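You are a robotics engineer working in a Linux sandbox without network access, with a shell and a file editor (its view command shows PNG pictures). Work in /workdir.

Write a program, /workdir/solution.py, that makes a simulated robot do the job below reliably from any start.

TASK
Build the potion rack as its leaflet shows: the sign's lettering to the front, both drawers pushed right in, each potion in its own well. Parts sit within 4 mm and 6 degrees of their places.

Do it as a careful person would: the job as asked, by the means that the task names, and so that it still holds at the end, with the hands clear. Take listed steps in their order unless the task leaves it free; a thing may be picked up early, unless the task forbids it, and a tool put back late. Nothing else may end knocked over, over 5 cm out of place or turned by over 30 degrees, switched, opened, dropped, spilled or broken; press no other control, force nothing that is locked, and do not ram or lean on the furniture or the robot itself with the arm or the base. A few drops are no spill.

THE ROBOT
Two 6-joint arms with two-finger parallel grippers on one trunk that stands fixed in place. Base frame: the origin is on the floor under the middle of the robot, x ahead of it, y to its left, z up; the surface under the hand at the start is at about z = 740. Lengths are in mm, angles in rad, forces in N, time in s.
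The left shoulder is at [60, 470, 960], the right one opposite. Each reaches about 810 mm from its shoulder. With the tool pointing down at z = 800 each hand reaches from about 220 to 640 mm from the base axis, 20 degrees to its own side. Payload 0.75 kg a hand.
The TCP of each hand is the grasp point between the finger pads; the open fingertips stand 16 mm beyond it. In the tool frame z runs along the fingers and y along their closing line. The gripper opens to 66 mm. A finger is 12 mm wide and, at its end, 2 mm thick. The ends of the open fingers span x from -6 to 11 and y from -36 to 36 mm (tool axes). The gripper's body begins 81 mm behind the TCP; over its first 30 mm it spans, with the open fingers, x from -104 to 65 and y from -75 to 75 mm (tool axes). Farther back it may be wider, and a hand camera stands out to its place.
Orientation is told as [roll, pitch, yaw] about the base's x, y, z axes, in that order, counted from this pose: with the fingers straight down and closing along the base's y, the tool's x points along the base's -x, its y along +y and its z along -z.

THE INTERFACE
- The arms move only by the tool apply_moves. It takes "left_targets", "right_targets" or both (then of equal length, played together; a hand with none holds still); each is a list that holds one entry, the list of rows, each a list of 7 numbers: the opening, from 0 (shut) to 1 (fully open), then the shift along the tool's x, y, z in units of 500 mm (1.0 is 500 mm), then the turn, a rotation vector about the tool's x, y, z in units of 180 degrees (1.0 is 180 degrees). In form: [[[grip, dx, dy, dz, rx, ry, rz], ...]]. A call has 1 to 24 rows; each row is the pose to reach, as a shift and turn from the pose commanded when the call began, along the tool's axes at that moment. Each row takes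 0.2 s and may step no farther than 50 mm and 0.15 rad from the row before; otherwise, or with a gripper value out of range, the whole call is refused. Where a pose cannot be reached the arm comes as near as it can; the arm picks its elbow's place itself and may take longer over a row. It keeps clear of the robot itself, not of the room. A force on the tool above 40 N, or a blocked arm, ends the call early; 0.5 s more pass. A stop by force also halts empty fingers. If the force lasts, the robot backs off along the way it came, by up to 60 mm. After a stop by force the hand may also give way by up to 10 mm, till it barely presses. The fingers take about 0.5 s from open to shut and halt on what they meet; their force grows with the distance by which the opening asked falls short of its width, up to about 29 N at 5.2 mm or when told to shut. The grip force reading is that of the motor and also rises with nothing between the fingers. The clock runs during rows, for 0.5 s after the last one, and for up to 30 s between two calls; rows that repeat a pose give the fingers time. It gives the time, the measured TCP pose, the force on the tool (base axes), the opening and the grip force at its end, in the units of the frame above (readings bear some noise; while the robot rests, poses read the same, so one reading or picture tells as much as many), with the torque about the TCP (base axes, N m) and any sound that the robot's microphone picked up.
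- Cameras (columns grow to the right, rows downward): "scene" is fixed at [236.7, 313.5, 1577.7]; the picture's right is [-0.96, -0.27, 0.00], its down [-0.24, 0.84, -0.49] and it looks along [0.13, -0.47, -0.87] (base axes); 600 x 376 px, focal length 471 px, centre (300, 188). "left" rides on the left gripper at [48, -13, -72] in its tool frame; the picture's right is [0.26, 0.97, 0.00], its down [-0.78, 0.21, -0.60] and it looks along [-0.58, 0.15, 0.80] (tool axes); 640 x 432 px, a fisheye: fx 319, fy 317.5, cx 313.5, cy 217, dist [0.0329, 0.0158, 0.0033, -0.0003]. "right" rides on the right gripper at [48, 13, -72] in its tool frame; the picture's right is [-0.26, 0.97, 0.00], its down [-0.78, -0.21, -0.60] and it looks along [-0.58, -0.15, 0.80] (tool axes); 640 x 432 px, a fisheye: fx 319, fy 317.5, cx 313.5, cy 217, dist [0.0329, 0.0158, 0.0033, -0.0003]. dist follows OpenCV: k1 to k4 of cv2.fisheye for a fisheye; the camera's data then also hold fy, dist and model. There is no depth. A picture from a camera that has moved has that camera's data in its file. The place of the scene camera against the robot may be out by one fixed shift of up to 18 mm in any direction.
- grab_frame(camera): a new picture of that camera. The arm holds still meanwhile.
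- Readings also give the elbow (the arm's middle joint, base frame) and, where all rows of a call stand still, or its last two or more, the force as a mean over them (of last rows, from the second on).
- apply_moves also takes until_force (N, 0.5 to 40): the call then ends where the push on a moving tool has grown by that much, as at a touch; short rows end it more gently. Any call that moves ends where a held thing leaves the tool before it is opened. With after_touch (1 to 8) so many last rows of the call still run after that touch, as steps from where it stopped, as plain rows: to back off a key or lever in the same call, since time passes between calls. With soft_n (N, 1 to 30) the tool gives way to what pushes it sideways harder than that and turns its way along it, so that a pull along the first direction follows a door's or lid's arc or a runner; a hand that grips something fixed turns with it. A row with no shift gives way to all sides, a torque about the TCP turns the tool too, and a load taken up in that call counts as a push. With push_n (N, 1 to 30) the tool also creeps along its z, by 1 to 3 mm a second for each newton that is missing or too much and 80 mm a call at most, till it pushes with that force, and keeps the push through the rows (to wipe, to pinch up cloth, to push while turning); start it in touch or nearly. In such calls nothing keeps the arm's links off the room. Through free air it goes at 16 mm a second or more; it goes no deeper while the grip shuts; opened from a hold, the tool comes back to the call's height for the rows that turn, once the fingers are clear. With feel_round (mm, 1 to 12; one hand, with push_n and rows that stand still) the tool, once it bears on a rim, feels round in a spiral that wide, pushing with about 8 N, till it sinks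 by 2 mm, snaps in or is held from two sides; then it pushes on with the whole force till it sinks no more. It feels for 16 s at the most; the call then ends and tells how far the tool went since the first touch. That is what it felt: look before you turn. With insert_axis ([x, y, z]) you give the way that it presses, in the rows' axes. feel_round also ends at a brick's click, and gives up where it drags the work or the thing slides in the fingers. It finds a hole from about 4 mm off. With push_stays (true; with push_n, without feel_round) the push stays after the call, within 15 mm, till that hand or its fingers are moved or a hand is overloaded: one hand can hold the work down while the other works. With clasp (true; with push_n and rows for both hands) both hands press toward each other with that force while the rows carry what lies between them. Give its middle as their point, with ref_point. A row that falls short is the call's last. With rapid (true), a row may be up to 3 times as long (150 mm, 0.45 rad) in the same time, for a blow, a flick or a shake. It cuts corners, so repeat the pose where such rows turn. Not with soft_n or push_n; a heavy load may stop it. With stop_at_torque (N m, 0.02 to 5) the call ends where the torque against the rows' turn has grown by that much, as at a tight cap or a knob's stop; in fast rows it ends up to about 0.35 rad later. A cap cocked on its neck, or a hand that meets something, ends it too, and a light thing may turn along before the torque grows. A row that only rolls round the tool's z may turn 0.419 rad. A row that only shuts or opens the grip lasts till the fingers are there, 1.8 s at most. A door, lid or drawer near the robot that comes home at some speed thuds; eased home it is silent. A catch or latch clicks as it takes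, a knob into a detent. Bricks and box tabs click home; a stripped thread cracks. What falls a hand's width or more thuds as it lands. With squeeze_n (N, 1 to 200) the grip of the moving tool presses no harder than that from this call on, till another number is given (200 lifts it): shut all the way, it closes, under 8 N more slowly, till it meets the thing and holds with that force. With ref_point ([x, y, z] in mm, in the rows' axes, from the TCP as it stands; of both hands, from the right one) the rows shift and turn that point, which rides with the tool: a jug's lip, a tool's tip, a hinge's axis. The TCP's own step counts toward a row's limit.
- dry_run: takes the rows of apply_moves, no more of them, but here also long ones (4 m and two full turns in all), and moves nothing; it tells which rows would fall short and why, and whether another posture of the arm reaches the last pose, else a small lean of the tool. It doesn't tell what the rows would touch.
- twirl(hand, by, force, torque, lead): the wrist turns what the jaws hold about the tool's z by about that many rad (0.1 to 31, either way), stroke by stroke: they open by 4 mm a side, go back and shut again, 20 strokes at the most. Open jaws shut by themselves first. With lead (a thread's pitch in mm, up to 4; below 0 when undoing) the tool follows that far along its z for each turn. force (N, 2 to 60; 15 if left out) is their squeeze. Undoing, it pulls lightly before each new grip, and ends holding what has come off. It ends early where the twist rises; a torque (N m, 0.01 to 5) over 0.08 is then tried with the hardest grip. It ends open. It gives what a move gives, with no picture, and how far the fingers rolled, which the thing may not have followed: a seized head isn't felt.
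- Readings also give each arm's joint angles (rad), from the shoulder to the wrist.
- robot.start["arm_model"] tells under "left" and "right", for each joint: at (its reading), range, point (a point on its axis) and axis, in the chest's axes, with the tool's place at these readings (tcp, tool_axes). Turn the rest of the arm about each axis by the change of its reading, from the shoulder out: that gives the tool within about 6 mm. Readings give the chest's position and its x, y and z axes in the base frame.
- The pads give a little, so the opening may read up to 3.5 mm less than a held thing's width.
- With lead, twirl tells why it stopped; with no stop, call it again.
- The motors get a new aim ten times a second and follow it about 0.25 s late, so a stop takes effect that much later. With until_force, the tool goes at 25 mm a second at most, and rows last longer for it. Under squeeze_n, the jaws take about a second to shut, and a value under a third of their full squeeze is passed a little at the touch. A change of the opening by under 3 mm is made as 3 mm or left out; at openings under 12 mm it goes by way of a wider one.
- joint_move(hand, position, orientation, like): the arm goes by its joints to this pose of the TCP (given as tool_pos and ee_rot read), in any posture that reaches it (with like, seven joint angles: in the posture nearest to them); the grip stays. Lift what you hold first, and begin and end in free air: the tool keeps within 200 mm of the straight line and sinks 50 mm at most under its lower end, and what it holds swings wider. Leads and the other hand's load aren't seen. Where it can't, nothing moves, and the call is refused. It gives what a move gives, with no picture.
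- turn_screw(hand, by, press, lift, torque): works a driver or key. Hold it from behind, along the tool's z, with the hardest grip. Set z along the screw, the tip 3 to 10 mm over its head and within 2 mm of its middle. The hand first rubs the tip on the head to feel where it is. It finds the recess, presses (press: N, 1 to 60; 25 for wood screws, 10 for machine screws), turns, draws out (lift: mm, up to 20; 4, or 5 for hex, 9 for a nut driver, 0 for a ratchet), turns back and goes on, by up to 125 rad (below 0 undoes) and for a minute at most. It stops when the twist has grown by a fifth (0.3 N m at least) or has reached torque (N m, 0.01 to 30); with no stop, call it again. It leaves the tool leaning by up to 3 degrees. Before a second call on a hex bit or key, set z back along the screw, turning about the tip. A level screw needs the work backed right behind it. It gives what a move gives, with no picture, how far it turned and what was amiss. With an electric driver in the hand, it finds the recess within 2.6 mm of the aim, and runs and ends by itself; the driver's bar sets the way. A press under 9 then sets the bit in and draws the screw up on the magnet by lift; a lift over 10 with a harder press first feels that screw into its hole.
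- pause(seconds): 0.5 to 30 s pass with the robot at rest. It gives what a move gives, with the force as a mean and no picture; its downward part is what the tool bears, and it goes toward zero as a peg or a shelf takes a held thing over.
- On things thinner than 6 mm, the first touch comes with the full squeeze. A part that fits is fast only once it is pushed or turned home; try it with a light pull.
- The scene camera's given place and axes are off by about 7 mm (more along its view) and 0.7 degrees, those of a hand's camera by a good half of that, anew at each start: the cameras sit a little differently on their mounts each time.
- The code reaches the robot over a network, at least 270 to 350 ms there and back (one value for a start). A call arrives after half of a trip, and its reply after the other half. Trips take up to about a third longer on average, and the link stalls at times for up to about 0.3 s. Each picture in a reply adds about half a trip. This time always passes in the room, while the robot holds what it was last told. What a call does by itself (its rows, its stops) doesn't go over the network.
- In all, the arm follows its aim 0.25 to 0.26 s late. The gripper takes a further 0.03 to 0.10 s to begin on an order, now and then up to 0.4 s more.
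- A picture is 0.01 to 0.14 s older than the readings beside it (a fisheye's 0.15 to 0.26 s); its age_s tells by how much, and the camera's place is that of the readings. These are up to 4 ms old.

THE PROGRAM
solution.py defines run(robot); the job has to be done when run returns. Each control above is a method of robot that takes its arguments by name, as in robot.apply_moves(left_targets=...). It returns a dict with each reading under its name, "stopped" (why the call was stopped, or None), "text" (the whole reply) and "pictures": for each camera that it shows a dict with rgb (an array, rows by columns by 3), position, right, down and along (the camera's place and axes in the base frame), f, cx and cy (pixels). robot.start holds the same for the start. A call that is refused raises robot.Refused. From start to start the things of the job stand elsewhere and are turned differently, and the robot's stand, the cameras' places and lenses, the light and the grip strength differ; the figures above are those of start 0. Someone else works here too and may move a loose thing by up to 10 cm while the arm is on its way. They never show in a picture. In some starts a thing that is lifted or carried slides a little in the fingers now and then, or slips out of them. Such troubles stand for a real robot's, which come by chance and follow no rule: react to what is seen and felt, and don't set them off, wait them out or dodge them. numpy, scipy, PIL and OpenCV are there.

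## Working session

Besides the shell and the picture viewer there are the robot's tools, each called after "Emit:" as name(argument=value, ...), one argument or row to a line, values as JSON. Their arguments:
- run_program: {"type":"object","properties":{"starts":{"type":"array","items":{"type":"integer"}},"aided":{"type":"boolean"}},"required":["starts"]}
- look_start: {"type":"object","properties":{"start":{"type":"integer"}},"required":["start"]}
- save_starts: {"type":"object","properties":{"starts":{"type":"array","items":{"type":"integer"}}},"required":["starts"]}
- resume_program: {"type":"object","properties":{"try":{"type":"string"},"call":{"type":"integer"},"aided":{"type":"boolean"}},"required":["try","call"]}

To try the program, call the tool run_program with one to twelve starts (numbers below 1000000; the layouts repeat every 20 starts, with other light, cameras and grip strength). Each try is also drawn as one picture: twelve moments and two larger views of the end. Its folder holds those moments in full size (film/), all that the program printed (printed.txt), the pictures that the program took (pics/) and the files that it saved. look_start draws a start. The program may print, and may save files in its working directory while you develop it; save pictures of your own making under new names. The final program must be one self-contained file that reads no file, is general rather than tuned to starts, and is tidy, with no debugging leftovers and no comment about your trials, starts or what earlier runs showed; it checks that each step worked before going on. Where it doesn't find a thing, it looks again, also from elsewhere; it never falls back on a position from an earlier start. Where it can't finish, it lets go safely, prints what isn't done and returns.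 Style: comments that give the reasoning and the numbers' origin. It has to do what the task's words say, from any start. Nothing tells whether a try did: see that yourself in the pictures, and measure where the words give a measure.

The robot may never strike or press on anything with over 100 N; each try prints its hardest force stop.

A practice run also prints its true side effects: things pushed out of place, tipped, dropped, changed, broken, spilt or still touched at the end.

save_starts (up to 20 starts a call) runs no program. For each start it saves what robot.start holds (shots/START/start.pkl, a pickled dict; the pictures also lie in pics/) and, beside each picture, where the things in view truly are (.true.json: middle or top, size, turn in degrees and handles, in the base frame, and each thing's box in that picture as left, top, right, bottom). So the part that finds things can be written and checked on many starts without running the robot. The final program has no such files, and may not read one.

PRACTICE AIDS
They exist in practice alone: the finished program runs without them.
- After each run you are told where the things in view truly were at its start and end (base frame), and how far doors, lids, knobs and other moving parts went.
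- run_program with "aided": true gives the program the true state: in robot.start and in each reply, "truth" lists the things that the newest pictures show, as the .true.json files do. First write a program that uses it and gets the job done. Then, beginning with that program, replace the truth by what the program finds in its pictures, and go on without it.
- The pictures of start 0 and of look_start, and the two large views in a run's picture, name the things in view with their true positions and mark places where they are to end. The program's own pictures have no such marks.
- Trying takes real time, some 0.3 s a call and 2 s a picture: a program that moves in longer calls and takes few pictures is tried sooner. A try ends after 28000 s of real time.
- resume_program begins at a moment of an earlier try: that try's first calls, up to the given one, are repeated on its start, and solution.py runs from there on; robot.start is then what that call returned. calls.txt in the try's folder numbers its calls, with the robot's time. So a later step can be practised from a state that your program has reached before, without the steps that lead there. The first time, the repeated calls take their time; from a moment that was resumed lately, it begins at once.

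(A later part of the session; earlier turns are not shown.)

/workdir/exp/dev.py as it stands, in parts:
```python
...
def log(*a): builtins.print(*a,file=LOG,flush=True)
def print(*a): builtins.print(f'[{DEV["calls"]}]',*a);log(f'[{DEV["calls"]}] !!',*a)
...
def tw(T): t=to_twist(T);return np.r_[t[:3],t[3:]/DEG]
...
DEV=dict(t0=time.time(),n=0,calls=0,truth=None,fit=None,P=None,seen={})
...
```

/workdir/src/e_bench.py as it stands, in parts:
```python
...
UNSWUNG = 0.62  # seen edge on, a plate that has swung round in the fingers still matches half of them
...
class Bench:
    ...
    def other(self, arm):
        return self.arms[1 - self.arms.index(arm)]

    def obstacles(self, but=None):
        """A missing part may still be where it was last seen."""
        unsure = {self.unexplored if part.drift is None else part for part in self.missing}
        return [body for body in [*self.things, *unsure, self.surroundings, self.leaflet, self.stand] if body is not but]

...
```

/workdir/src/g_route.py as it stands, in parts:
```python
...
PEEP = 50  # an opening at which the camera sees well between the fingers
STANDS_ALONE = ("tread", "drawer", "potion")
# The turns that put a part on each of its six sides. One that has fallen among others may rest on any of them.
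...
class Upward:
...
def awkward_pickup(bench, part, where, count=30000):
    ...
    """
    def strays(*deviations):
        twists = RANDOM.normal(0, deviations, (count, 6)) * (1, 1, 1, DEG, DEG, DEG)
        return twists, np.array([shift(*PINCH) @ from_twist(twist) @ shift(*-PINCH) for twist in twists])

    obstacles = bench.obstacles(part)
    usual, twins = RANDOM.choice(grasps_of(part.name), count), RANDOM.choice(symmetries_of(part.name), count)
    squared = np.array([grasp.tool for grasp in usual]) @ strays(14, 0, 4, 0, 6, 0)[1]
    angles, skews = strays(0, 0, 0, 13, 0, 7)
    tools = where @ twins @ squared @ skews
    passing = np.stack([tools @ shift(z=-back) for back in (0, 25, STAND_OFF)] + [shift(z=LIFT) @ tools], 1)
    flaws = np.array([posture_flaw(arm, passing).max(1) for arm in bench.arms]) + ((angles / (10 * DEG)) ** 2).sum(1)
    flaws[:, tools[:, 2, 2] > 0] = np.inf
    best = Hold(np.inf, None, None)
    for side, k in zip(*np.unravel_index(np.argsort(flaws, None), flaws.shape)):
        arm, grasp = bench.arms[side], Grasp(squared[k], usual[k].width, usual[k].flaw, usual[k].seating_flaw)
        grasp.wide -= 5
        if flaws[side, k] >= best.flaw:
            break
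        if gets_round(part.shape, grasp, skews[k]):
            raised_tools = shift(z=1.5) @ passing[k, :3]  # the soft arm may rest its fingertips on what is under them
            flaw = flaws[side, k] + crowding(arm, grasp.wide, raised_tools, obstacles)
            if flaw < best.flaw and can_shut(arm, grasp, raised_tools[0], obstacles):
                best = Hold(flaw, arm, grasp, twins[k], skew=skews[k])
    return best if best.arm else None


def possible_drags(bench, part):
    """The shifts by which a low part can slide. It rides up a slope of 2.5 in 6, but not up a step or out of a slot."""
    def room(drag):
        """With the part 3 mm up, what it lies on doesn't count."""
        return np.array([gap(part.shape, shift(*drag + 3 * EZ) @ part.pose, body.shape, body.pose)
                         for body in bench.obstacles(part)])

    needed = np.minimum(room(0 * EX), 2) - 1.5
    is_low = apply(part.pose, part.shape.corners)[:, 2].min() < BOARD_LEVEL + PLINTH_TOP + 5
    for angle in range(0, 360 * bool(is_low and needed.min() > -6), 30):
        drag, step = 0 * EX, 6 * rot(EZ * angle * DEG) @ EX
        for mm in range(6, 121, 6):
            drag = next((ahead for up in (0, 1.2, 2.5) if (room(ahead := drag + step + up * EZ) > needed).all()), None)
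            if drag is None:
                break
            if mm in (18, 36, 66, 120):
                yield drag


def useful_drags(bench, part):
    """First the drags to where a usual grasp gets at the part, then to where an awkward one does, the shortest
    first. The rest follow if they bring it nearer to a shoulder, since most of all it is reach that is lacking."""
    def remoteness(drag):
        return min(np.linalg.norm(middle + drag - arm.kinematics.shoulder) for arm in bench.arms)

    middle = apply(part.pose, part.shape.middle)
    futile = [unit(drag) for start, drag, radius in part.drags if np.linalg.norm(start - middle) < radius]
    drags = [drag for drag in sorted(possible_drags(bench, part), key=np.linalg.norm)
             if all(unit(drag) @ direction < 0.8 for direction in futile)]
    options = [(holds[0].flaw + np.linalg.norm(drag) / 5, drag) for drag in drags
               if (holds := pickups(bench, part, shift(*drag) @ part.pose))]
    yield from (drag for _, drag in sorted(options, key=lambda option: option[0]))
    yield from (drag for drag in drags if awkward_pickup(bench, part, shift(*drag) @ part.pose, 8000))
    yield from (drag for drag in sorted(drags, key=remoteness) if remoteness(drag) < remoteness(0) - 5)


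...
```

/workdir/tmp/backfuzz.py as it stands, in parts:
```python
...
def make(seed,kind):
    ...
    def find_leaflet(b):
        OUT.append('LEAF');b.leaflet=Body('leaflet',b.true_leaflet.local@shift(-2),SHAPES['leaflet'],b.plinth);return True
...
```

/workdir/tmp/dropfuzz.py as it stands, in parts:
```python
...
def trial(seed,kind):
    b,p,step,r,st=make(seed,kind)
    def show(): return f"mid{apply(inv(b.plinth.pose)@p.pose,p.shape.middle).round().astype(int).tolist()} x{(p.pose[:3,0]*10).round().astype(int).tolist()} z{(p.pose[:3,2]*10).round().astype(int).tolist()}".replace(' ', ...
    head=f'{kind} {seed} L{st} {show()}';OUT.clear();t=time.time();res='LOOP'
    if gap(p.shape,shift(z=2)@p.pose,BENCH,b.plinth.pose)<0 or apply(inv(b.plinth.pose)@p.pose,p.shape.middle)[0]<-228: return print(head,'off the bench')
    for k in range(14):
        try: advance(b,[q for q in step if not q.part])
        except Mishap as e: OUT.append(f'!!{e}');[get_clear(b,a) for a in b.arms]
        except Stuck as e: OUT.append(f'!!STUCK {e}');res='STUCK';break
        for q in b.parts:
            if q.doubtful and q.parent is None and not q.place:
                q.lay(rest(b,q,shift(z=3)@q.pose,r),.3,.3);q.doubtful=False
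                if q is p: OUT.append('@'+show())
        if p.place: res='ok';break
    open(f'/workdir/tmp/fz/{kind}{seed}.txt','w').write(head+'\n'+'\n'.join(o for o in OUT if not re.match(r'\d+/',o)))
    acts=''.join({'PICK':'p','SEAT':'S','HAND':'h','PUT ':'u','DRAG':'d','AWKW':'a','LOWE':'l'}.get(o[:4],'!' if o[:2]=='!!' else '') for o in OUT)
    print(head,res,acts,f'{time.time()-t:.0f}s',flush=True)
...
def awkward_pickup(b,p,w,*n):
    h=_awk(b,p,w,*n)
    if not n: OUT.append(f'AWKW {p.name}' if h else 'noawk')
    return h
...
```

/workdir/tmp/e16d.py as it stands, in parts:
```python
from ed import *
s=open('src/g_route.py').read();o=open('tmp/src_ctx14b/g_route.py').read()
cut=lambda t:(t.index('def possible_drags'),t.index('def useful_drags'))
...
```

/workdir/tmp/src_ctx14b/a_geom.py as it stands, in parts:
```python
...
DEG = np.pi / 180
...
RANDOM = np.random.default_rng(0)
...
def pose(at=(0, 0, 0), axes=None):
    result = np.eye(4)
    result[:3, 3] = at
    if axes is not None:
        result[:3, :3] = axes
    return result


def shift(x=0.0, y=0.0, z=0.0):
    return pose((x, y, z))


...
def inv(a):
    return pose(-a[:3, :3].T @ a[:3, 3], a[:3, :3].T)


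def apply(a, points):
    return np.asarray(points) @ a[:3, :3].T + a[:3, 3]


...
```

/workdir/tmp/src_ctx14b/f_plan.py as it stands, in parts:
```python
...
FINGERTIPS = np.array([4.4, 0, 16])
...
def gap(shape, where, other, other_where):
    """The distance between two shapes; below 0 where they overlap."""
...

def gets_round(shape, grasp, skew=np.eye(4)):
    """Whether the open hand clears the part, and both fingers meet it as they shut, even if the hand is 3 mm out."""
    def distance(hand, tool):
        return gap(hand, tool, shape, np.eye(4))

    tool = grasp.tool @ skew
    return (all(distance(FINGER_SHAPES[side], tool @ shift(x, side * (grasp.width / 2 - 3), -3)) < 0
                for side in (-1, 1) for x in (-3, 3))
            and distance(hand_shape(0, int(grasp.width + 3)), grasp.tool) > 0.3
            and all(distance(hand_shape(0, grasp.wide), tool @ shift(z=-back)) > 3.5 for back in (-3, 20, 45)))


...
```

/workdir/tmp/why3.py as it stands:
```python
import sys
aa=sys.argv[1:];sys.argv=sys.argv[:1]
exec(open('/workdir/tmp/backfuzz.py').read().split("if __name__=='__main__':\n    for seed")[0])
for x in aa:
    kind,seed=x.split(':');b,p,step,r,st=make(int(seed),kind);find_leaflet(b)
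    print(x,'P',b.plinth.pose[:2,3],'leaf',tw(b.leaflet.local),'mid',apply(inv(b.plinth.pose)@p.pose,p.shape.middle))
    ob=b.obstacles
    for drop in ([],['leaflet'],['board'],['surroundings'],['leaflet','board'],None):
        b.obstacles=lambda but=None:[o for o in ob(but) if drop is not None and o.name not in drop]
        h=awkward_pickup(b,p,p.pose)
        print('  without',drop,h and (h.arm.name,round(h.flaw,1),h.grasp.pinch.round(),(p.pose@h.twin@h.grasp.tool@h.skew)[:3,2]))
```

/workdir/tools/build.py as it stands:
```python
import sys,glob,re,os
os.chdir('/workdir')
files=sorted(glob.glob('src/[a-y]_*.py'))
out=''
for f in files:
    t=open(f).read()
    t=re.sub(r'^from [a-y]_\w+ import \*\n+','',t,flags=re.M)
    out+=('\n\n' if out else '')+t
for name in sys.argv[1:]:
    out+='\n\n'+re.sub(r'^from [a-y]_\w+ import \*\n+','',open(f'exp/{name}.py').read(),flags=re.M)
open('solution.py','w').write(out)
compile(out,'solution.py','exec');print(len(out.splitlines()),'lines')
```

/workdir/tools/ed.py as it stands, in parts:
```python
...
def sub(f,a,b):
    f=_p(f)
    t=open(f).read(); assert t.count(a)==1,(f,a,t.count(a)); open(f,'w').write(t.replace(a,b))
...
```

```bash
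cd /workdir && sed -n '/^def finger_solids/,/^def palm/p' src/b_shapes.py; cp -r src tmp/src_ctx16a; cat > tmp/e16e.py <<'EOF'
from ed import *
sub('src/g_route.py','angles, skews = strays(0, 0, 0, 13, 0, 7)','angles, skews = strays(0, 3, 0, 13, 0, 7)')
sub('src/g_route.py','((angles / (10 * DEG)) ** 2).sum(1)','((angles / SKEWED) ** 2).sum(1)')
sub('src/g_route.py','gets_round(part.shape, grasp, skews[k])','gets_round(part.shape, grasp, skews[k], 1.5)')
sub('src/g_route.py','''STANDS_ALONE =''','''SKEWED = np.array([2, 2, 2, 10 * DEG, 10 * DEG, 10 * DEG])  # a grasp that is out by so much rates one flaw
STANDS_ALONE =''')
sub('src/f_plan.py','def gets_round(shape, grasp, skew=np.eye(4)):','def gets_round(shape, grasp, skew=np.eye(4), spare=3.5):')
sub('src/f_plan.py','shift(z=-back)) > 3.5 for back','shift(z=-back)) > spare for back')
EOF
./py tmp/e16e.py; ./py tmp/why3.py sign:1 sign:14 sign:15 2>&1 | grep "^sign\|without \[\]"
```

```text
def finger_solids(side):
    """One finger in the tool's frame with the gripper shut: the measured wedge and the rough rest."""
    def ring(x, y, z):
        return [(a, side * b, c) for a, b, c in box(x, y, (z, z), "black")[0]]

    end, middle = ring((-0.6, 9.3), (-0.3, 1.3), 16), ring((-13.2, 16.8), (3.1, 15.9), -20)
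    knuckle = ring((-27, 27), (5, 27), -50)
    return [(end, middle, "black")], [(middle, knuckle, "black"),
                                      (ring((-31, 33), (5, 29), -50), ring((-31, 33), (5, 29), -81), "black")]


def palm_solids(hand_sign):
sign:1 P [478.  70.] leaf [195.5 -67.2  -9.    0.    0.    7.2] mid [ 127.4 -222.3    2.9]
  without [] None
sign:14 P [478.  20.] leaf [166.1  22.2  -9.    0.    0.    5.8] mid [ 128.6 -192.8    2.8]
  without [] None
sign:15 P [ 478. -130.] leaf [188.8 -34.6  -9.    0.    0.   -7.3] mid [ 148.7 -150.2   -6. ]
  without [] None
```

```bash
cd /workdir && cp tmp/src_ctx16a/*.py src/ && cat > tmp/e16f.py <<'EOF'
from ed import *
sub('src/g_route.py','''    first. The rest follow if they bring it nearer to a shoulder, since most of all it is reach that is lacking."""''',
'''    first. Then those that bring it nearer to a shoulder, since most of all it is reach that is lacking.
    Once all else has failed, any drag will do: over an edge the part may come to lie quite differently."""''')
sub('src/g_route.py','''    yield from (drag for drag in sorted(drags, key=remoteness) if remoteness(drag) < remoteness(0) - 5)
''','''    if bench.vain_efforts:
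        yield from (drags[k] for k in RANDOM.permutation(len(drags)))
    yield from (drag for drag in sorted(drags, key=remoteness) if remoteness(drag) < remoteness(0) - 5)
''')
sub('src/g_route.py','if mm in (18, 36, 66, 120):','if mm in (12, 30, 66, 120):')
EOF
./py tmp/e16f.py; sed -i 's/for k in range(14):/for k in range(30):/' tmp/dropfuzz.py; cat > tmp/bl.py <<'EOF'
import sys
aa=sys.argv[1:];sys.argv=sys.argv[:1]
exec(open('/workdir/tmp/backfuzz.py').read().split("if __name__=='__main__':\n    for seed")[0])
for x in aa:
    kind,seed=x.split(':');trial(int(seed),kind)
EOF
(OMP_NUM_THREADS=1 timeout 560 ./py tmp/bl.py sign:1 sign:15 > tmp/bf1.txt 2>&1 & OMP_NUM_THREADS=1 timeout 560 ./py tmp/bl.py sign:14 sign:11 > tmp/bf2.txt 2>&1; wait); cat tmp/bf1.txt tmp/bf2.txt | cut -c1-150
```

```text
sign 1 L9 mid[127,-222,3]x[0,0,-10]z[10,0,0] LOOP d!dddddddddddddddddddddddddddd 294s
sign 15 L18 mid[149,-150,-6]x[0,0,-10]z[10,0,0] STUCK dd!dd!!! 47s
sign 14 L3 mid[129,-193,3]x[0,0,-10]z[10,0,0] ok dd!ddddddddddddddddaphS 191s
sign 11 L2 mid[142,-85,-1]x[2,0,10]z[-10,1,2] ok dddaphhS 84s
```

```bash
cd /workdir && cp tmp/src_ctx16a/*.py src/ && cat > tmp/why4.py <<'EOF'
import sys
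aa=sys.argv[1:];sys.argv=sys.argv[:1]
exec(open('/workdir/tmp/backfuzz.py').read().split("if __name__=='__main__':\n    for seed")[0])
for x in aa:
    kind,seed=x.split(':');b,p,step,r,st=make(int(seed),kind);find_leaflet(b)
    m=apply(inv(b.plinth.pose)@p.pose,p.shape.middle);T0=p.pose
    print(x,'P',b.plinth.pose[:2,3],'leaf',tw(b.leaflet.local),'mid',m)
    ys=range(-250,200,40);print('    ',*[f'{y:5d}' for y in ys])
    for X in ((110,122,128) if m[2]>0 else (149,155)):
        row=[]
        for y in ys:
            W=shift(X-m[0],y-m[1])@T0
            if min(gap(p.shape,shift(z=2)@W,o.shape,o.pose) for o in b.obstacles(p))<0: row.append('    #');continue
            h=awkward_pickup(b,p,W,8000);row.append(f'{h.arm.name[0]}{h.flaw:4.0f}' if h else '    .')
        print(f'{X:4d}',*row,flush=True)
EOF
(OMP_NUM_THREADS=1 timeout 560 ./py tmp/why4.py sign:1 sign:15 > tmp/bf1.txt 2>&1 & OMP_NUM_THREADS=1 timeout 560 ./py tmp/why4.py sign:14 sign:6 > tmp/bf2.txt 2>&1; wait); cat tmp/bf1.txt tmp/bf2.txt | cut -c1-150
```

```text
sign:1 P [478.  70.] leaf [195.5 -67.2  -9.    0.    0.    7.2] mid [ 127.4 -222.3    2.9]
      -250  -210  -170  -130   -90   -50   -10    30    70   110   150   190
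 110     #     #     #     #     #     #     #     . l   4     .     #     #
 122     #     #     #     #     #     #     .     .     . l   3 l   2 l   4
 128     .     .     .     .     .     .     .     .     . l   6 l   2 l   2
sign:15 P [ 478. -130.] leaf [188.8 -34.6  -9.    0.    0.   -7.3] mid [ 148.7 -150.2   -6. ]
      -250  -210  -170  -130   -90   -50   -10    30    70   110   150   190
 149     #     #     .     .     .     .     .     .     .     .     .     .
 155     #     #     #     #     .     .     .     .     .     .     .     .
sign:14 P [478.  20.] leaf [166.1  22.2  -9.    0.    0.    5.8] mid [ 128.6 -192.8    2.8]
      -250  -210  -170  -130   -90   -50   -10    30    70   110   150   190
 110     #     #     #     #     #     #     #     .     .     .     #     #
 122     #     #     #     #     #     #     .     .     .     .     .     .
 128     .     .     .     .     .     .     .     .     .     .     .     .
sign:6 P [ 478. -130.] leaf [165.2 -30.9  -9.    0.    0.   -2. ] mid [ 139.1 -237.1    2.1]
      -250  -210  -170  -130   -90   -50   -10    30    70   110   150   190
 110     #     #     #     #     #     #     #     #     #     #     #     #
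 122     #     #     #     #     #     #     #     .     .     .     .     .
 128     #     #     #     #     #     #     .     .     .     .     .     .
```

```bash
cd /workdir
cat >> exp/back.py <<'EOF'
_pip=plinth_in_picture
def plinth_in_picture(b,arm):
    r=_pip(b,arm);o=b.other(arm)
    if DEV.get('pc',0)<DEV['calls']-2: DEV['p0']=r
    DEV['pc']=DEV['calls'];T={t['name']:t for t in DEV['truth']}
    log(f'   watch{DEV["calls"]} px{np.abs(r-DEV["p0"]).max():.1f} tip{apply(o.hand.pose,FINGERTIPS)} F{o.force}',T.get('potion rack board',{}).get('centre'));return r
EOF
./py tools/build.py dev back
```

```text
3106 lines
```

Emit:
run_program(
  starts=[543,544,545,549],
  aided=true,
)

```text
start 543: the program ran to its end; ended at 479 s after 215 calls; force stops 0; side effects: none; picture: runs/057_start543/film.png
truly, at the start (base frame, mm): stepped side middle [568.0, 276.0, 831.0], turned 0.0 degrees; bottle tread middle [443.0, 280.0, 756.0], turned -75.0 degrees; herb drawer middle [472.0, -151.0, 766.0], turned -80.0 degrees; stepped side middle [508.0, 264.0, 831.0], turned -180.0 degrees; bottle tread middle [305.0, 161.0, 756.0], turned -84.0 degrees; herb drawer middle [472.0, -248.0, 766.0], turned -105.0 degrees; drawer divider middle [538.0, 168.0, 773.0], turned -90.0 degrees; potions sign middle [571.0, -202.0, 769.0], turned -90.0 degrees; red potion middle [378.0, -227.0, 774.0], turned -90.0 degrees; yellow potion middle [378.0, -115.0, 774.0], turned -90.0 degrees; blue potion middle [365.0, -299.0, 774.0], turned 29.0 degrees; green potion middle [353.0, -171.0, 774.0], turned -90.0 degrees; potion rack plinth middle [478.0, 20.0, 764.0], turned -90.0 degrees; potion rack board middle [453.0, 20.0, 750.0], turned -90.0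 degrees; potion rack leaflet middle [761.0, 105.0, 873.0], turned -94.0 degrees
truly, at the end (base frame, mm): stepped side middle [480.0, -45.0, 837.0], turned -90.0 degrees; bottle tread middle [441.0, 281.0, 756.0], turned -75.0 degrees; herb drawer middle [468.0, -151.0, 766.0], turned -80.0 degrees; stepped side middle [480.0, 87.0, 837.0], turned -90.0 degrees; bottle tread middle [302.0, 162.0, 756.0], turned -84.0 degrees; herb drawer middle [468.0, -248.0, 766.0], turned -105.0 degrees; drawer divider middle [535.0, 168.0, 773.0], turned -90.0 degrees; potions sign middle [524.0, 21.0, 919.0], turned -90.0 degrees; red potion middle [375.0, -226.0, 774.0], turned -90.0 degrees; yellow potion middle [374.0, -114.0, 774.0], turned -90.0 degrees; blue potion middle [362.0, -298.0, 774.0], turned 29.0 degrees; green potion middle [350.0, -170.0, 774.0], turned -90.0 degrees; tea towel middle [598.0, -453.0, 760.0], its own corners [[591.0, -585.0, 741.0], [658.0, -471.0, 742.0], [541.0, -348.0, 741.0], [571.0, -537.0, 759.0]], 23% lying open
[22] DROP side at [102.2 299.   19.9   0.   -0.  -86.6]
[23] dropped
[214] the rack is built
[215] real 384 s

start 544: the program ran to its end; ended at 377 s after 176 calls; force stops 0; side effects: none; picture: runs/057_start544/film.png
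truly, at the start (base frame, mm): stepped side middle [568.0, 326.0, 831.0], turned 0.0 degrees; bottle tread middle [428.0, 295.0, 756.0], turned -90.0 degrees; herb drawer middle [472.0, -101.0, 766.0], turned -80.0 degrees; stepped side middle [508.0, 314.0, 831.0], turned -180.0 degrees; bottle tread middle [327.0, 231.0, 756.0], turned -112.0 degrees; herb drawer middle [472.0, -198.0, 766.0], turned -105.0 degrees; drawer divider middle [538.0, 218.0, 773.0], turned -90.0 degrees; potions sign middle [571.0, -152.0, 769.0], turned -90.0 degrees; red potion middle [378.0, -177.0, 774.0], turned -90.0 degrees; yellow potion middle [371.0, -81.0, 774.0], turned -24.0 degrees; blue potion middle [353.0, -233.0, 774.0], turned -90.0 degrees; green potion middle [334.0, -124.0, 774.0], turned -76.0 degrees; potion rack plinth middle [478.0, 70.0, 764.0], turned -90.0 degrees; potion rack board middle [453.0, 70.0, 750.0], turned -90.0 degrees; potion rack leaflet middle [734.0, -14.0, 873.0], turned -90.0 degrees
truly, at the end (base frame, mm): stepped side middle [484.0, 137.0, 837.0], turned -90.0 degrees; bottle tread middle [428.0, 295.0, 756.0], turned -90.0 degrees; herb drawer middle [472.0, -101.0, 766.0], turned -80.0 degrees; stepped side middle [484.0, 5.0, 837.0], turned -90.0 degrees; bottle tread middle [327.0, 231.0, 756.0], turned -112.0 degrees; herb drawer middle [472.0, -198.0, 766.0], turned -105.0 degrees; drawer divider middle [538.0, 218.0, 773.0], turned -90.0 degrees; potions sign middle [528.0, 71.0, 919.0], turned -90.0 degrees; red potion middle [378.0, -177.0, 774.0], turned -90.0 degrees; yellow potion middle [371.0, -81.0, 774.0], turned -24.0 degrees; blue potion middle [353.0, -233.0, 774.0], turned -90.0 degrees; green potion middle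 [334.0, -124.0, 774.0], turned -76.0 degrees; tea towel middle [598.0, -403.0, 760.0], its own corners [[591.0, -536.0, 741.0], [657.0, -421.0, 742.0], [541.0, -298.0, 741.0], [570.0, -488.0, 759.0]], 23% lying open
[64] DROP side at [102.5 292.5  21.9   0.5   0.2  88.5]
[65] dropped
[66] the side has slipped out
[128] DROP sign at [ 111.3 -223.7   18.5   -0.3    9.1  -12.8]
[129] dropped
[175] the rack is built
[176] real 291 s

start 545: the program ran to its end; ended at 509 s after 218 calls; force stops 0; side effects: none; picture: runs/057_start545/film.png
truly, at the start (base frame, mm): stepped side middle [568.0, 276.0, 831.0], turned 0.0 degrees; bottle tread middle [450.0, 245.0, 756.0], turned -94.0 degrees; herb drawer middle [472.0, -151.0, 766.0], turned -80.0 degrees; stepped side middle [508.0, 264.0, 831.0], turned -180.0 degrees; bottle tread middle [324.0, 213.0, 756.0], turned -71.0 degrees; herb drawer middle [472.0, -248.0, 766.0], turned -105.0 degrees; drawer divider middle [538.0, 168.0, 773.0], turned -90.0 degrees; potions sign middle [571.0, -202.0, 769.0], turned -90.0 degrees; red potion middle [378.0, -227.0, 774.0], turned -90.0 degrees; yellow potion middle [378.0, -115.0, 774.0], turned -90.0 degrees; blue potion middle [353.0, -283.0, 774.0], turned -90.0 degrees; green potion middle [353.0, -171.0, 774.0], turned -90.0 degrees; potion rack plinth middle [478.0, 20.0, 764.0], turned -90.0 degrees; potion rack board middle [453.0, 20.0, 750.0], turned -90.0 degrees
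truly, at the end (base frame, mm): stepped side middle [482.0, -47.0, 837.0], turned -90.0 degrees; bottle tread middle [450.0, 245.0, 756.0], turned -94.0 degrees; herb drawer middle [471.0, -151.0, 766.0], turned -80.0 degrees; stepped side middle [483.0, 85.0, 837.0], turned -90.0 degrees; bottle tread middle [324.0, 213.0, 756.0], turned -72.0 degrees; herb drawer middle [470.0, -249.0, 766.0], turned -105.0 degrees; drawer divider middle [537.0, 168.0, 773.0], turned -90.0 degrees; potions sign middle [527.0, 19.0, 919.0], turned -90.0 degrees; red potion middle [377.0, -227.0, 774.0], turned -90.0 degrees; yellow potion middle [377.0, -115.0, 774.0], turned -90.0 degrees; blue potion middle [352.0, -283.0, 774.0], turned -90.0 degrees; green potion middle [352.0, -171.0, 774.0], turned -90.0 degrees; tea towel middle [598.0, -453.0, 760.0], its own corners [[591.0, -586.0, 741.0], [657.0, -471.0, 742.0], [541.0, -348.0, 741.0], [570.0, -538.0, 759.0]], 23% lying open
[18] the left arm has stopped in row 7 (left hand): the held thing left the tool; the commanded pose is now the measured one
[19] the side has slipped out
[85] DROP side at [103.6 153.5  21.3   0.7   0.1  98. ]
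[86] dropped
[217] the rack is built
[218] real 442 s

start 549: the program ran to its end; ended at 343 s after 162 calls; force stops 0; side effects: none; picture: runs/057_start549/film.png
truly, at the start (base frame, mm): stepped side middle [568.0, 326.0, 831.0], turned 0.0 degrees; bottle tread middle [422.0, 339.0, 756.0], turned 101.0 degrees; herb drawer middle [468.0, -84.0, 766.0], turned 97.0 degrees; stepped side middle [508.0, 314.0, 831.0], turned -180.0 degrees; bottle tread middle [324.0, 251.0, 756.0], turned 79.0 degrees; herb drawer middle [472.0, -198.0, 766.0], turned -105.0 degrees; drawer divider middle [538.0, 218.0, 773.0], turned -90.0 degrees; potions sign middle [571.0, -152.0, 769.0], turned -90.0 degrees; red potion middle [378.0, -177.0, 774.0], turned -90.0 degrees; yellow potion middle [392.0, -80.0, 774.0], turned -134.0 degrees; blue potion middle [353.0, -233.0, 774.0], turned -90.0 degrees; green potion middle [353.0, -121.0, 774.0], turned -90.0 degrees; potion rack plinth middle [478.0, 70.0, 764.0], turned -90.0 degrees; potion rack board middle [453.0, 70.0, 750.0], turned -90.0 degrees; potion rack leaflet middle [728.0, 136.0, 873.0], turned -87.0 degrees
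truly, at the end (base frame, mm): stepped side middle [483.0, 137.0, 837.0], turned -90.0 degrees; bottle tread middle [422.0, 339.0, 756.0], turned 101.0 degrees; herb drawer middle [468.0, -84.0, 766.0], turned 97.0 degrees; stepped side middle [483.0, 4.0, 837.0], turned -90.0 degrees; bottle tread middle [324.0, 251.0, 756.0], turned 79.0 degrees; herb drawer middle [472.0, -198.0, 766.0], turned -105.0 degrees; drawer divider middle [538.0, 218.0, 773.0], turned -90.0 degrees; potions sign middle [527.0, 71.0, 919.0], turned -90.0 degrees; red potion middle [378.0, -177.0, 774.0], turned -90.0 degrees; yellow potion middle [392.0, -80.0, 774.0], turned -134.0 degrees; blue potion middle [353.0, -233.0, 774.0], turned -90.0 degrees; green potion middle [353.0, -121.0, 774.0], turned -90.0 degrees; tea towel middle [598.0, -403.0, 760.0], its own corners [[591.0, -536.0, 741.0], [657.0, -421.0, 742.0], [541.0, -298.0, 741.0], [570.0, -488.0, 759.0]], 23% lying open
[60] DROP side at [116.1 291.   19.6   1.    1.   83.3]
[61] dropped
[161] the rack is built
[162] real 271 s
```

```bash
cd /workdir && for s in 543 544 545 549; do echo == $s; grep -v awkward_pickup runs/057_start$s/log.txt | grep "watch\|drag" | cut -c1-130 | head -14; done
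```

```text
== 543
== 544
== 545
== 549
```

```bash
cd /workdir && grep -l "drag_clear" runs/04[4-9]*/log.txt runs/05[0-1]*/log.txt | while read f; do echo $f $(grep "drag_clear\|== checkpoint" $f | grep -B1 drag_clear | head -4 | tr '\n' ' '); done
```

```text
runs/045_start421/log.txt == checkpoint 221 [236] drag_clear sign == checkpoint 245 [265] drag_clear sign
runs/045_start432/log.txt == checkpoint 113 [133] drag_clear divider -- == checkpoint 242
runs/045_start437/log.txt == checkpoint 426 [433] drag_clear sign == checkpoint 442 [461] drag_clear sign
runs/045_start448/log.txt == checkpoint 250 [262] drag_clear sign -- == checkpoint 363
runs/046_start441/log.txt == checkpoint 130 [144] drag_clear sign == checkpoint 153 [172] drag_clear sign
runs/046_start450/log.txt == checkpoint 127 [142] drag_clear sign
runs/046_start455/log.txt == checkpoint 138 [151] drag_clear sign == checkpoint 160 [177] drag_clear sign
runs/046_start462/log.txt == checkpoint 206 [219] drag_clear sign
runs/047_start517/log.txt == checkpoint 288 [290] drag_clear drawer
runs/051_start539/log.txt == checkpoint 280 [294] drag_clear sign == checkpoint 305 [323] drag_clear sign
```

```bash
cd /workdir && cat > exp/dragx.py <<'EOF'
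RESUME='/workdir/runs/046_start441/state130.pkl'
def HOOK(b,steps):
    for p in b.parts+b.missing:
        p.drags=[]
        if not hasattr(p,'unswung'): p.unswung=UNSWUNG
    steps[:]=steps[:1]+steps[4:5]
_pip=plinth_in_picture
def plinth_in_picture(b,arm):
    r=_pip(b,arm);T={t['name']:t for t in DEV['truth']};o=b.other(arm)
    if DEV.get('pc',0)<DEV['calls']-2: DEV['p0']=r
    DEV['pc']=DEV['calls']
    s=' '.join(f"{k.split()[-1]}{np.array(T[k]['centre'])}{T[k]['yaw']:.0f}" for k in T if k in ('potions sign','potion rack board'))
    log(f'   watch{DEV["calls"]} px{np.abs(r-DEV["p0"]).max():.1f} tip{apply(o.hand.pose,FINGERTIPS)} F{o.force} {s}');return r
_si=settle_in
def settle_in(p,pl):
    _si(p,pl);print(pl.title,'settled');raise RuntimeError('CAP')
_plan_drag=plan_drag
def plan_drag(b,p):
    r=_plan_drag(b,p);print('drag',p.name,'at',apply(inv(b.plinth.pose)@p.pose,p.shape.middle).round(),'by',r[2]);return r
EOF
./py tools/build.py dev dragx; grep "!!" runs/046_start441/log.txt | head -20 | cut -c1-120
```

```text
3084 lines
[20] !! DROP side at [110.7 301.6  25.4   0.2   0.6 -88.4]
[21] !! dropped
[129] !! DROP sign at [ 115.5 -210.7   49.6   -0.5   12.    -4.3]
[130] !! dropped
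[131] !! the sign has slipped out
[144] !! drag sign at [ 146. -210.   -2.] by [ -0.  -36.    3.7]
[172] !! drag sign at [ 146. -229.   -5.] by None
[172] !! no hand can get at the sign
[184] !! drag sign at [ 146. -229.   -5.] by None
[184] !! no hand can get at the sign
[196] !! drag sign at [ 145. -229.   -5.] by None
[196] !! no hand can get at the sign
[208] !! drag sign at [ 146. -229.   -5.] by None
[208] !! SKIP sign no hand can get at the sign
[209] !! the rack is built
[209] !! real 557 s
```

Emit:
resume_program(
  try="046_start441",
  call=130,
  aided=true,
)

```text
start 441: the program ran to its end; ended at 621 s after 82 calls; force stops 0; side effects: none; picture: runs/058_start441/film.png
truly, at the start (base frame, mm): stepped side middle [568.0, 176.0, 831.0], turned 0.0 degrees; bottle tread middle [428.0, 145.0, 756.0], turned -90.0 degrees; herb drawer middle [472.0, -251.0, 766.0], turned -80.0 degrees; stepped side middle [508.0, 164.0, 831.0], turned -180.0 degrees; bottle tread middle [342.0, 14.0, 756.0], turned 81.0 degrees; herb drawer middle [461.0, -358.0, 766.0], turned -31.0 degrees; drawer divider middle [538.0, 68.0, 773.0], turned -90.0 degrees; potions sign middle [571.0, -302.0, 769.0], turned -90.0 degrees; red potion middle [378.0, -327.0, 774.0], turned -90.0 degrees; yellow potion middle [378.0, -215.0, 774.0], turned -90.0 degrees; blue potion middle [340.0, -399.0, 774.0], turned -157.0 degrees; green potion middle [356.0, -261.0, 774.0], turned 135.0 degrees; potion rack plinth middle [478.0, -80.0, 764.0], turned -90.0 degrees; potion rack board middle [453.0, -80.0, 750.0], turned -90.0 degrees
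truly, at the end (base frame, mm): stepped side middle [483.0, -147.0, 837.0], turned -90.0 degrees; bottle tread middle [428.0, 145.0, 756.0], turned -90.0 degrees; herb drawer middle [470.0, -251.0, 766.0], turned -80.0 degrees; stepped side middle [483.0, -15.0, 837.0], turned -90.0 degrees; bottle tread middle [341.0, 14.0, 756.0], turned 81.0 degrees; herb drawer middle [459.0, -358.0, 766.0], turned -31.0 degrees; drawer divider middle [537.0, 67.0, 773.0], turned -90.0 degrees; potions sign middle [622.0, -315.0, 743.0], turned -90.0 degrees; red potion middle [377.0, -327.0, 774.0], turned -90.0 degrees; yellow potion middle [377.0, -215.0, 774.0], turned -90.0 degrees; blue potion middle [339.0, -399.0, 774.0], turned -157.0 degrees; green potion middle [355.0, -261.0, 774.0], turned 135.0 degrees; tea towel middle [598.0, -553.0, 760.0], its own corners [[591.0, -686.0, 741.0], [657.0, -571.0, 742.0], [541.0, -448.0, 741.0], [570.0, -638.0, 759.0]], 23% lying open
[131] the sign has slipped out
[144] drag sign at [ 146. -210.   -2.] by [ -0.  -36.    3.7]
[181] drag sign at [ 145. -235.   -6.] by None
[181] no hand can get at the sign
[191] drag sign at [ 146. -235.   -6.] by None
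[191] no hand can get at the sign
[201] drag sign at [ 146. -235.   -6.] by None
[201] no hand can get at the sign
[211] drag sign at [ 146. -235.   -6.] by None
[211] giving up no hand can get at the sign
[212] real 263 s
```

```bash
cd /workdir && grep -v awkward_pickup runs/058_start441/log.txt | grep "watch\|drag" | cut -c1-160 | head -12
```

```text
[144] drag_clear sign
[144] !! drag sign at [ 146. -210.   -2.] by [ -0.  -36.    3.7]
   watch157 px0.0 tip[ 629.3 -266.6  748.7] F[-6.5 -2.9  9.7] sign[ 624. -289.  743.]-91 board[452. -80. 750.]-90
   watch159 px0.1 tip[ 629.6 -266.6  748.4] F[-1.   2.  15.5] sign[ 624. -289.  743.]-91 board[452. -80. 750.]-90
   watch161 px0.1 tip[ 628.6 -270.7  748.6] F[ 0.2  4.3 11.2] sign[ 623. -293.  743.]-91 board[452. -80. 750.]-90
   watch163 px0.3 tip[ 626.5 -278.4  748.4] F[ 7.7  8.  12.2] sign[ 622. -298.  743.]-90 board[452. -80. 750.]-90
   watch165 px0.2 tip[ 625.2 -288.5  748.5] F[ 8.6  7.  11.1] sign[ 622. -304.  743.]-90 board[452. -80. 750.]-90
   watch167 px0.3 tip[ 622.1 -296.2  748.2] F[ 7.4  8.7 13.3] sign[ 622. -305.  743.]-90 board[452. -80. 750.]-90
   watch169 px0.4 tip[ 622.8 -306.9  748.4] F[ 8.4  7.7 11.5] sign[ 622. -315.  743.]-90 board[452. -80. 750.]-90
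[181] drag_clear sign
[181] !! drag sign at [ 145. -235.   -6.] by None
[191] drag_clear sign
```

```bash
cd /workdir && sed -n 160,240p src/f_plan.py; sed -n 165,310p src/g_route.py; cat src/h_places.py
```

```text
    inward = unit((arm.kinematics.shoulder - apply(tool, (0, 0, -HAND))) * (1, 1, 0))
    for _ in range(30):
        if arm.kinematics.stretch(tool) > 590:
            tool = shift(*8 * inward) @ tool
    return arm.kinematics.joints(tool)


def way_out(bench, arm, q):
    """The posture 35 mm on, in the direction that gives the most room; the same one if none gives more.

    Out of a long narrow, such as beside a post, it is twice as far.
    """
    def options(length):
        for rank, direction in enumerate(directions, 1):
            tools = np.array([shift(*share * length * direction) @ tool for share in (0.15, 0.35, 0.65, 1)])
            postures = arm.kinematics.joints(tools)
            rooms = [min(room_at(bench, arm, posture), ROOMY) for posture in postures]
            if arm.kinematics.stretch(tools).max() < 600 and min(rooms) > own - 1:
                yield sum(rooms) - rank, postures[-1], rooms[-1]

    tool, own = arm.kinematics.tool(q), min(room_at(bench, arm, q), ROOMY)
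    back, best = -tool[:3, 2], (4 * own + 2, q, own)
    directions = (EZ, back, unit(EZ + back), unit(EZ - EX), -EX) if arm.held else (back, unit(EZ + back), EZ)
    for length, enough in (35, ROOMY), (70, 12):
        if best[2] < enough:
            best = best_rated([best, *options(length)])
    return best[1]


def plan_path(bench, arm, goal):
    """Postures, one to a row, that lead to the goal posture: straight if there is room, else over the top."""
    def distance(a, b):
        mm, degrees = apart(arm.kinematics.tool(a), arm.kinematics.tool(b))
        return mm + 1.5 * degrees  # a degree moves the far end of a part by 1.5 mm

    def room(q, wanted, growth):
        """The room at a posture, or None if it is too little. Near the path's ends it need only grow from theirs."""
        needed = min(wanted, *(own - 1 + growth * distance(q, end) for end, own in ends))
        found = room_at(bench, arm, q) if q[4] > 0.25 else -np.inf
        return found if found >= needed else None

    def rows(corners, *needs):
        coarse = [start]
        for a, b in zip(corners, corners[1:]):
            coarse.extend(np.linspace(a, b, int(np.ceil(np.abs((b - a) / JOINT_STEPS).max())) + 1)[1:])
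        rooms = {0: ends[0][1]}
        for k in 1 + random.permutation(len(coarse) - 1):
            rooms[k] = room(coarse[k], *needs)
            if rooms[k] is None:
                return None
        # The less room, the shorter the rows: the arm then strays less, and no corner slips between two checks.
        path = []
        for k, (a, b) in enumerate(zip(coarse, coarse[1:])):
            least = min(rooms[k], rooms[k + 1])
            steps = np.linspace(a, b, int(distance(a, b) / max(1.2 * least, 8)) + 2 if least < FAR else 2)[1:]
            if any(room(q, *needs) is None for q in steps[:-1]):
                return None
            path.extend(steps)
        return path or [goal]

    random, start, limits = np.random.default_rng(0), arm.q, arm.kinematics.limits
    ends = [(q, room_at(bench, arm, q)) for q in (start, goal)]
    outs = [way_out(bench, arm, q) for q in (start, goal)]
    heights = sorted(itertools.product((0, 50, 110, 180), repeat=2), key=sum)
    needs = (ROOMY, 0.25, 0), (ROOMY, 0.25, 1), (14, 0.15, 0), (14, 0.1, 3), (8, 0.04, 3), (7, 0.01, 2)
    for wanted, growth, strays in needs:
        for rises, _ in itertools.product(heights, range(max(strays, 1))):
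            first, last = (raised(arm, q, rise) if rise else q for q, rise in zip(outs, rises))
            stray = (first + last) / 2 + random.normal((0, -0.3, 0, 0, 0, 0), (0.25, 0.2, 0.25, 0.4, 0.3, 0.7))
            corners = np.array([start, outs[0], first, stray if strays else first, last, outs[1], goal])
            if ((corners[2:] > limits[:, 0]) & (corners[2:] < limits[:, 1])).all():
                if path := rows(corners, wanted, growth):
                    return path
    return None
        if best[1]:
            return *best[1:], drag
    return None, None, None


def seatings(bench, part, place, pairs):
    pairs = [(arm, grasp) for arm, grasp in pairs if grasp.seating_flaw < NEVER]
    holds = best_holds(bench, part, place.pose, pairs, place.ways, "loose")
    for hold in holds:
        hold.flaw += hold.grasp.seating_flaw
    return sorted(holds, key=lambda hold: hold.flaw)


def meeting(bench, part, giver, taker, twin):
    """The best pose of the part in the air for passing it on, with its flaw; None if the hands would clash."""
    given, taken = giver.grasp.tool, twin @ taker.grasp.tool
    hands = [hand_shape(hold.arm.kinematics.hand_sign, hold.grasp.wide) for hold in (giver, taker)]
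    room = min(gap(hands[0], given @ shift(z=-a), hands[1], taken @ shift(z=-b)) for a, b in ((0, 0), (25, 0), (0, 25)))
    if room < 12 or given[:3, 2] @ taken[:3, 2] > 0.45:
        return None
    # The hands come from their own sides. The turn about the line between them and the place are free.
    across = unit(given[:3, 2] - taken[:3, 2]) * giver.arm.kinematics.hand_sign
    other = unit(np.cross(across, np.roll(given[:3, 1], 1) + 0.1 * given[:3, 0]))
    centred = inv(pose((given[:3, 3] + taken[:3, 3]) / 2, np.column_stack([other, across, np.cross(other, across)])))
    wheres = np.array([shift(x, y, z) @ turn(EX, roll) @ turn(EY, angle) @ centred
                       for x, y, z, roll, angle in itertools.product((300, 360, 420), (-60, 0, 60), (900, 950, 1000),
                                                                     (-25, 0, 25), range(0, 360, 30))])
    flaws = (wheres[:, 2, 3] - 900) / 500 + (max(20 - room, 0) / 5) ** 2
    for hold, tool in (giver, given), (taker, taken):
        flaws = flaws + np.maximum(*(posture_flaw(hold.arm, wheres @ tool @ shift(z=-back)) for back in (0, STAND_OFF)))
    for k in np.argsort(flaws)[:60]:
        moving = [(part.shape, wheres[k])] + [(hand, wheres[k] @ tool @ shift(z=-back))
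                                              for hand, tool in zip(hands, (given, taken)) for back in (0, STAND_OFF)]
        if flaws[k] < np.inf and all(gap(*mover, body.shape, body.pose) >= FAR
                                     for mover in moving for body in bench.obstacles(part)):
            return flaws[k], wheres[k]
    return None


def free_spots(bench, part, rest=RESTS[0]):
    """Poses on the board that leave the part well clear of all else, the handiest first."""
    yaws = {"tread": (0, 30, 60, 90, 120, 150), "potion": (0,)}.get(part.kind, (0, 45, -45, 90, -90))
    rest = shift(z=-apply(rest, part.shape.corners)[:, 2].min()) @ rest
    spots = [bench.board.pose @ shift(x, y) @ turn(EZ, yaw) @ rest
             for x in range(-155, 0, 15) for y in range(-300, 301, 30) for yaw in yaws]
    spots.sort(key=lambda spot: np.hypot(spot[0, 3] - 330, spot[1, 3]))
    board = bench.board.shape
    for spot in spots:
        corners = apply(inv(bench.board.pose) @ spot, part.shape.corners)[:, :2]
        if ((corners > board.low[:2] + 3) & (corners < board.high[:2] - 3)).all() and all(
                gap(part.shape, spot, body.shape, body.pose) > 18 for body in bench.things[1:] if body is not part):
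            if gap(part.shape, shift(z=4) @ spot, board, bench.board.pose) > 3.9:
                yield spot


class Route:
    """The next moves for a part: its first hold, then straight to its seat, to the other hand or to a spot."""

    def __init__(self, flaw, first, seat=None, taker=None, meeting=None, spot=None):
        self.flaw, self.first, self.seat, self.taker, self.meeting, self.spot = flaw, first, seat, taker, meeting, spot


def direct_route(firsts, seats):
    seat_of = {(seat.arm, seat.grasp): seat for seat in seats}
    routes = [Route(first.flaw + seat.flaw, first, seat=seat) for first in firsts
              if (seat := seat_of.get((first.arm, first.grasp)))]
    return min(routes, key=lambda route: route.flaw, default=Route(np.inf, None))


def route_by_spot(bench, part, firsts, seats, best):
    """Improves on the best route by setting the part down and taking it anew."""
    def leg(holds, spot):
        before = {(hold.arm, hold.grasp): hold for hold in holds}
        options = [(there.flaw + before[there.arm, there.grasp].flaw, before[there.arm, there.grasp], there.twin)
                   for there in pickups(bench, part, spot, list(before))]
        return cheapest(options, (np.inf, None, None))

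    if part.kind in STANDS_ALONE and best.flaw > firsts[0].flaw + seats[0].flaw + 3:
        firsts, seats = ([hold for arm in bench.arms for hold in [h for h in holds if h.arm is arm][:count]]
                         for holds, count in ((firsts, 8 if best.first else 40), (seats, 8)))
        for count, spot in enumerate(free_spots(bench, part)):
            if count >= (30 if best.first else 150):
                break
            flaw, first, twin = leg(firsts, spot)
            if flaw + seats[0].flaw + 3 < best.flaw and (flaw := flaw + leg(seats, spot)[0] + 3) < best.flaw:
                best = Route(flaw, first, spot=spot @ twin)
    return best


def route_by_hands(bench, part, firsts, seats, best):
    """Improves on the best route by passing the part to the other hand. That counts as a larger flaw than a spot."""
    pairs = sorted((first.flaw + seat.flaw + 4, k, n) for k, first in enumerate(firsts[:150])
                   for n, seat in enumerate(seats) if first.arm is not seat.arm)
    twins, met = symmetries_of(part.name), 0
    for flaw, k, n in pairs[:3000]:
        for twin in twins[::max(len(twins) // 4, 1)] if flaw < best.flaw and met < 25 else ():
            found = meeting(bench, part, firsts[k], seats[n], twin)
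            met += found is not None
            if found and flaw + found[0] < best.flaw:
                taker = Hold(0.0, seats[n].arm, seats[n].grasp, twin)
                best = Route(flaw + found[0], firsts[k], taker=taker, meeting=found[1])
    return best


def best_route(bench, part, firsts, seats):
    best = route_by_spot(bench, part, firsts, seats, direct_route(firsts, seats))
    return route_by_hands(bench, part, firsts, seats, best)


def relay_route(bench, part, firsts, seats):
    """The last resort: the other hand takes the part anyhow, so long as a route leads on from there."""
    best, met = Route(np.inf, None), 0
    takers = [(first, Hold(first.flaw + grasp.flaw + 1.5 * part.failures[arm, grasp], arm, grasp, twin))
              for first in firsts[:12] for arm in bench.arms if arm is not first.arm
              for grasp in grasps_of(part.name) for twin in symmetries_of(part.name)[:2]]
    for k in np.argsort([taker.flaw for _, taker in takers] + RANDOM.uniform(0, 2, len(takers)))[:1500]:
        first, taker = takers[k]
        found = meeting(bench, part, first, taker, taker.twin)
        if found and taker.flaw + found[0] + 4 < best.flaw:
            flaw, met = found[0] + 4 + best_route(bench, part, [taker], seats).flaw, met + 1
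            if flaw < best.flaw:
                best = Route(flaw, first, taker=taker, meeting=found[1])
            if met >= (6 if best.first else 25):
                break
    return best


def plan_route(bench, part, place):
    """The best route from where the part is, lying or held, or None."""
    pairs = list(itertools.product(bench.arms, grasps_of(part.name)))
    held = [(arm, arm.grasp) for arm in bench.arms if arm.held is part]
    firsts = [Hold(0.0, *pair) for pair in held] or pickups(bench, part, part.pose)
    seats = seatings(bench, part, place, pairs + held)
    for plan in (best_route, relay_route) if firsts and seats else ():
        route = plan(bench, part, firsts, seats)
        if route.first:
            return route
    return None
from g_route import *

# ----------------------------------------------------------------------------
# The places in the rack and the ways into them
# ----------------------------------------------------------------------------


class Way:
    """How a part is felt into an opening with 0.4 mm of play a side, by a hand that is steady to 1 mm.

    The part comes in tilted and a little aside, so that one corner is sure to dip into the opening. Dragged
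    under a light push, that corner meets the opening's wall just as the rest of the part is free to drop in.
    A displacement is the pivot's shift from its place (mm) and the part's turn (degrees, a rotation vector).
    entry is the displacement at the first touch, and end the one at which the fingers let go. Each sweep
    is a direction, the shift to be reached along it, and the depth that ends it sooner. swing is the
    direction of one more sweep that is made without the push.
    """

    def __init__(self, pivot, entry, sweeps, end=(0, 0, 0, 0, 0, 0), inward=-EZ, swing=None):
        self.pivot, self.entry, self.end = (np.array(vector, float) for vector in (pivot, entry, end))
        self.sweeps, self.inward, self.swing = sweeps, inward, swing
        self.steps = [self.displaced(displacement) for displacement in (self.before(20), self.entry, self.end)]

    def before(self, mm):
        return self.entry - np.concatenate([self.inward * mm, np.zeros(3)])

    def displaced(self, displacement):
        return pose(self.pivot + displacement[:3], rot(displacement[3:] * DEG)) @ shift(*-self.pivot)

    def displacement(self, displaced):
        return np.concatenate([apply(displaced, self.pivot) - self.pivot, rotvec(displaced[:3, :3]) / DEG])

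    def flaw(self, arm, pinch):
        """Pressing on a corner twists the part in the fingers the more, the farther off to the side they hold it.
        A drag toward the arm's shoulder turns that joint's friction round, and the light push gets heavy."""
        outward = unit(EX + arm.kinematics.hand_sign * EY)
        heavy = np.mean([1 - direction @ outward for direction, *_ in self.sweeps])
        return (np.linalg.norm(np.cross(pinch - self.pivot, self.inward)) / 40) ** 2 + heavy


def plate_ways(front, back):
    """One end of the tab dips into the slot, is drawn across it, and then along it to the slot's end.

    The other end is 9.5 mm higher, which keeps it off the rim meanwhile: there it would stick.
    """
    tilt = np.arcsin(9.5 / (back - front)) / DEG
    return [Way((x, 0, 0), (-4 * end, -1.8 * side, 14, -3 * side, tilt * end, 0), [(side * EY, 3, 4)], swing=end * EX)
            for x, end in ((front, -1), (back, 1)) for side in (-1, 1)]


def tread_ways(height):
    """The front edge is low. The sides lean by 3.3 degrees in their slots before the holes slide on the pegs."""
    return [Way((0, 0, 0), (-2, -1.3 * side, 12.6, 0, -7, 0), [(side * EY, 1.5 + height / 17, 4), (EX, 1.5, 4)],
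                (0, 0, 1.2, 0, -2.5, 0)) for side in (-1, 1)]


def sign_ways():
    """First its notches drop over the forks' back prongs. Then it is drawn forward, into the forks:
    under a drag the other way the rack would tip."""
    return [Way((-3, 0, 0), (3.5, -2.5 * side, 19.5, 0, -10, 0), [(side * EY, 2.5 + 164 / 17, 4), (-EX, 2.5, 11)])
            for side in (-1, 1)]


def drawer_ways():
    """One back corner leads. 40 mm short of home the drawer stands firmly, and the fingers are still outside."""
    return [Way((42.5, 28.5 * side, 0), (-68, -2.2 * side, 2.5, 0, 0, -6 * side), [(side * EY, 2.5, 5)],
                (-42, 0, 1, 0, 0, 0), EX) for side in (-1, 1)]


def potion_ways():
    return [Way(11 * toward, (*(-2.2 * toward[:2]), 7, *(7 * np.cross(EZ, toward))), [(toward, 2.5, 4)])
            for toward in (unit(EX + EY), unit(EX - EY))]


# How far each kind of part can be from its place while it sits in it: mm along and degrees about x, y and z.
PLAYS = {"side": (0.4, 0.4, 0.1, 3.5, 0.3, 0.7), "divider": (0.4, 0.4, 0.1, 3.5, 0.3, 1),
         "tread": (0.8, 5, 0.5, 0.4, 1, 0.7), "sign": (1.2, 8, 0.5, 0.4, 4, 0.8),
         "drawer": (0.8, 1, 0.2, 0.3, 0.3, 1.5), "potion": (1.5, 3, 0.5, 2, 2, 0.1)}


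class Place:
    """Where a part belongs, in the plinth's frame, and the places of the parts that it sits on."""

    def __init__(self, plinth, title, at, ways, supports=()):
        self.plinth, self.title, self.local, self.ways, self.supports = plinth, title, shift(*at), ways, supports
        self.name = title if "potion" in title else title.split()[-1]
        self.play, self.part = np.multiply(PLAYS[title.split()[-1]], (1, 1, 1, DEG, DEG, DEG)), None

    @property
    def pose(self):
        """The place follows the parts under it within their play."""
        plinth, strays = self.plinth.pose, []
        for support in self.supports:
            if support.part:
                shape = support.part.shape
                nearest = np.clip((inv(support.local) @ self.local)[:3, 3], shape.low, shape.high)
                strays.append(apply(inv(plinth) @ support.part.pose, nearest) - apply(support.local, nearest))
        return plinth @ shift(*np.mean(strays or [np.zeros(3)], axis=0)) @ self.local


def leaflet_steps(plinth):
    """The leaflet's steps 2 to 9 (the plinth of step 1 lies ready); left and right are as seen from the front."""
    def both(titles, x, y, z, ways, supports=()):
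        return [Place(plinth, title, (x, y * side, z), ways, supports) for title, side in zip(titles, (1, -1))]

    sides = both(("left side", "right side"), 6, SIDE_Y, 6, plate_ways(-36, 34))
    lower = Place(plinth, "lower tread", (-29, 0, 56), tread_ways(48), sides)
    upper = Place(plinth, "upper tread", (15, 0, 98), tread_ways(90), sides)
    return [sides,
            [Place(plinth, "divider", (-13, 0, 6), plate_ways(-22, 22))],
            [lower],
            [upper],
            [Place(plinth, "sign", (50, 0, 150), sign_ways(), sides)],
            both(("left drawer", "right drawer"), -19.5, 33, PLINTH_TOP, drawer_ways()),
            both(("blue potion", "green potion"), 15, WELL_Y, 98 + WELL_FLOOR, potion_ways(), [upper]),
            both(("red potion", "yellow potion"), -29, WELL_Y, 56 + WELL_FLOOR, potion_ways(), [lower])]
```

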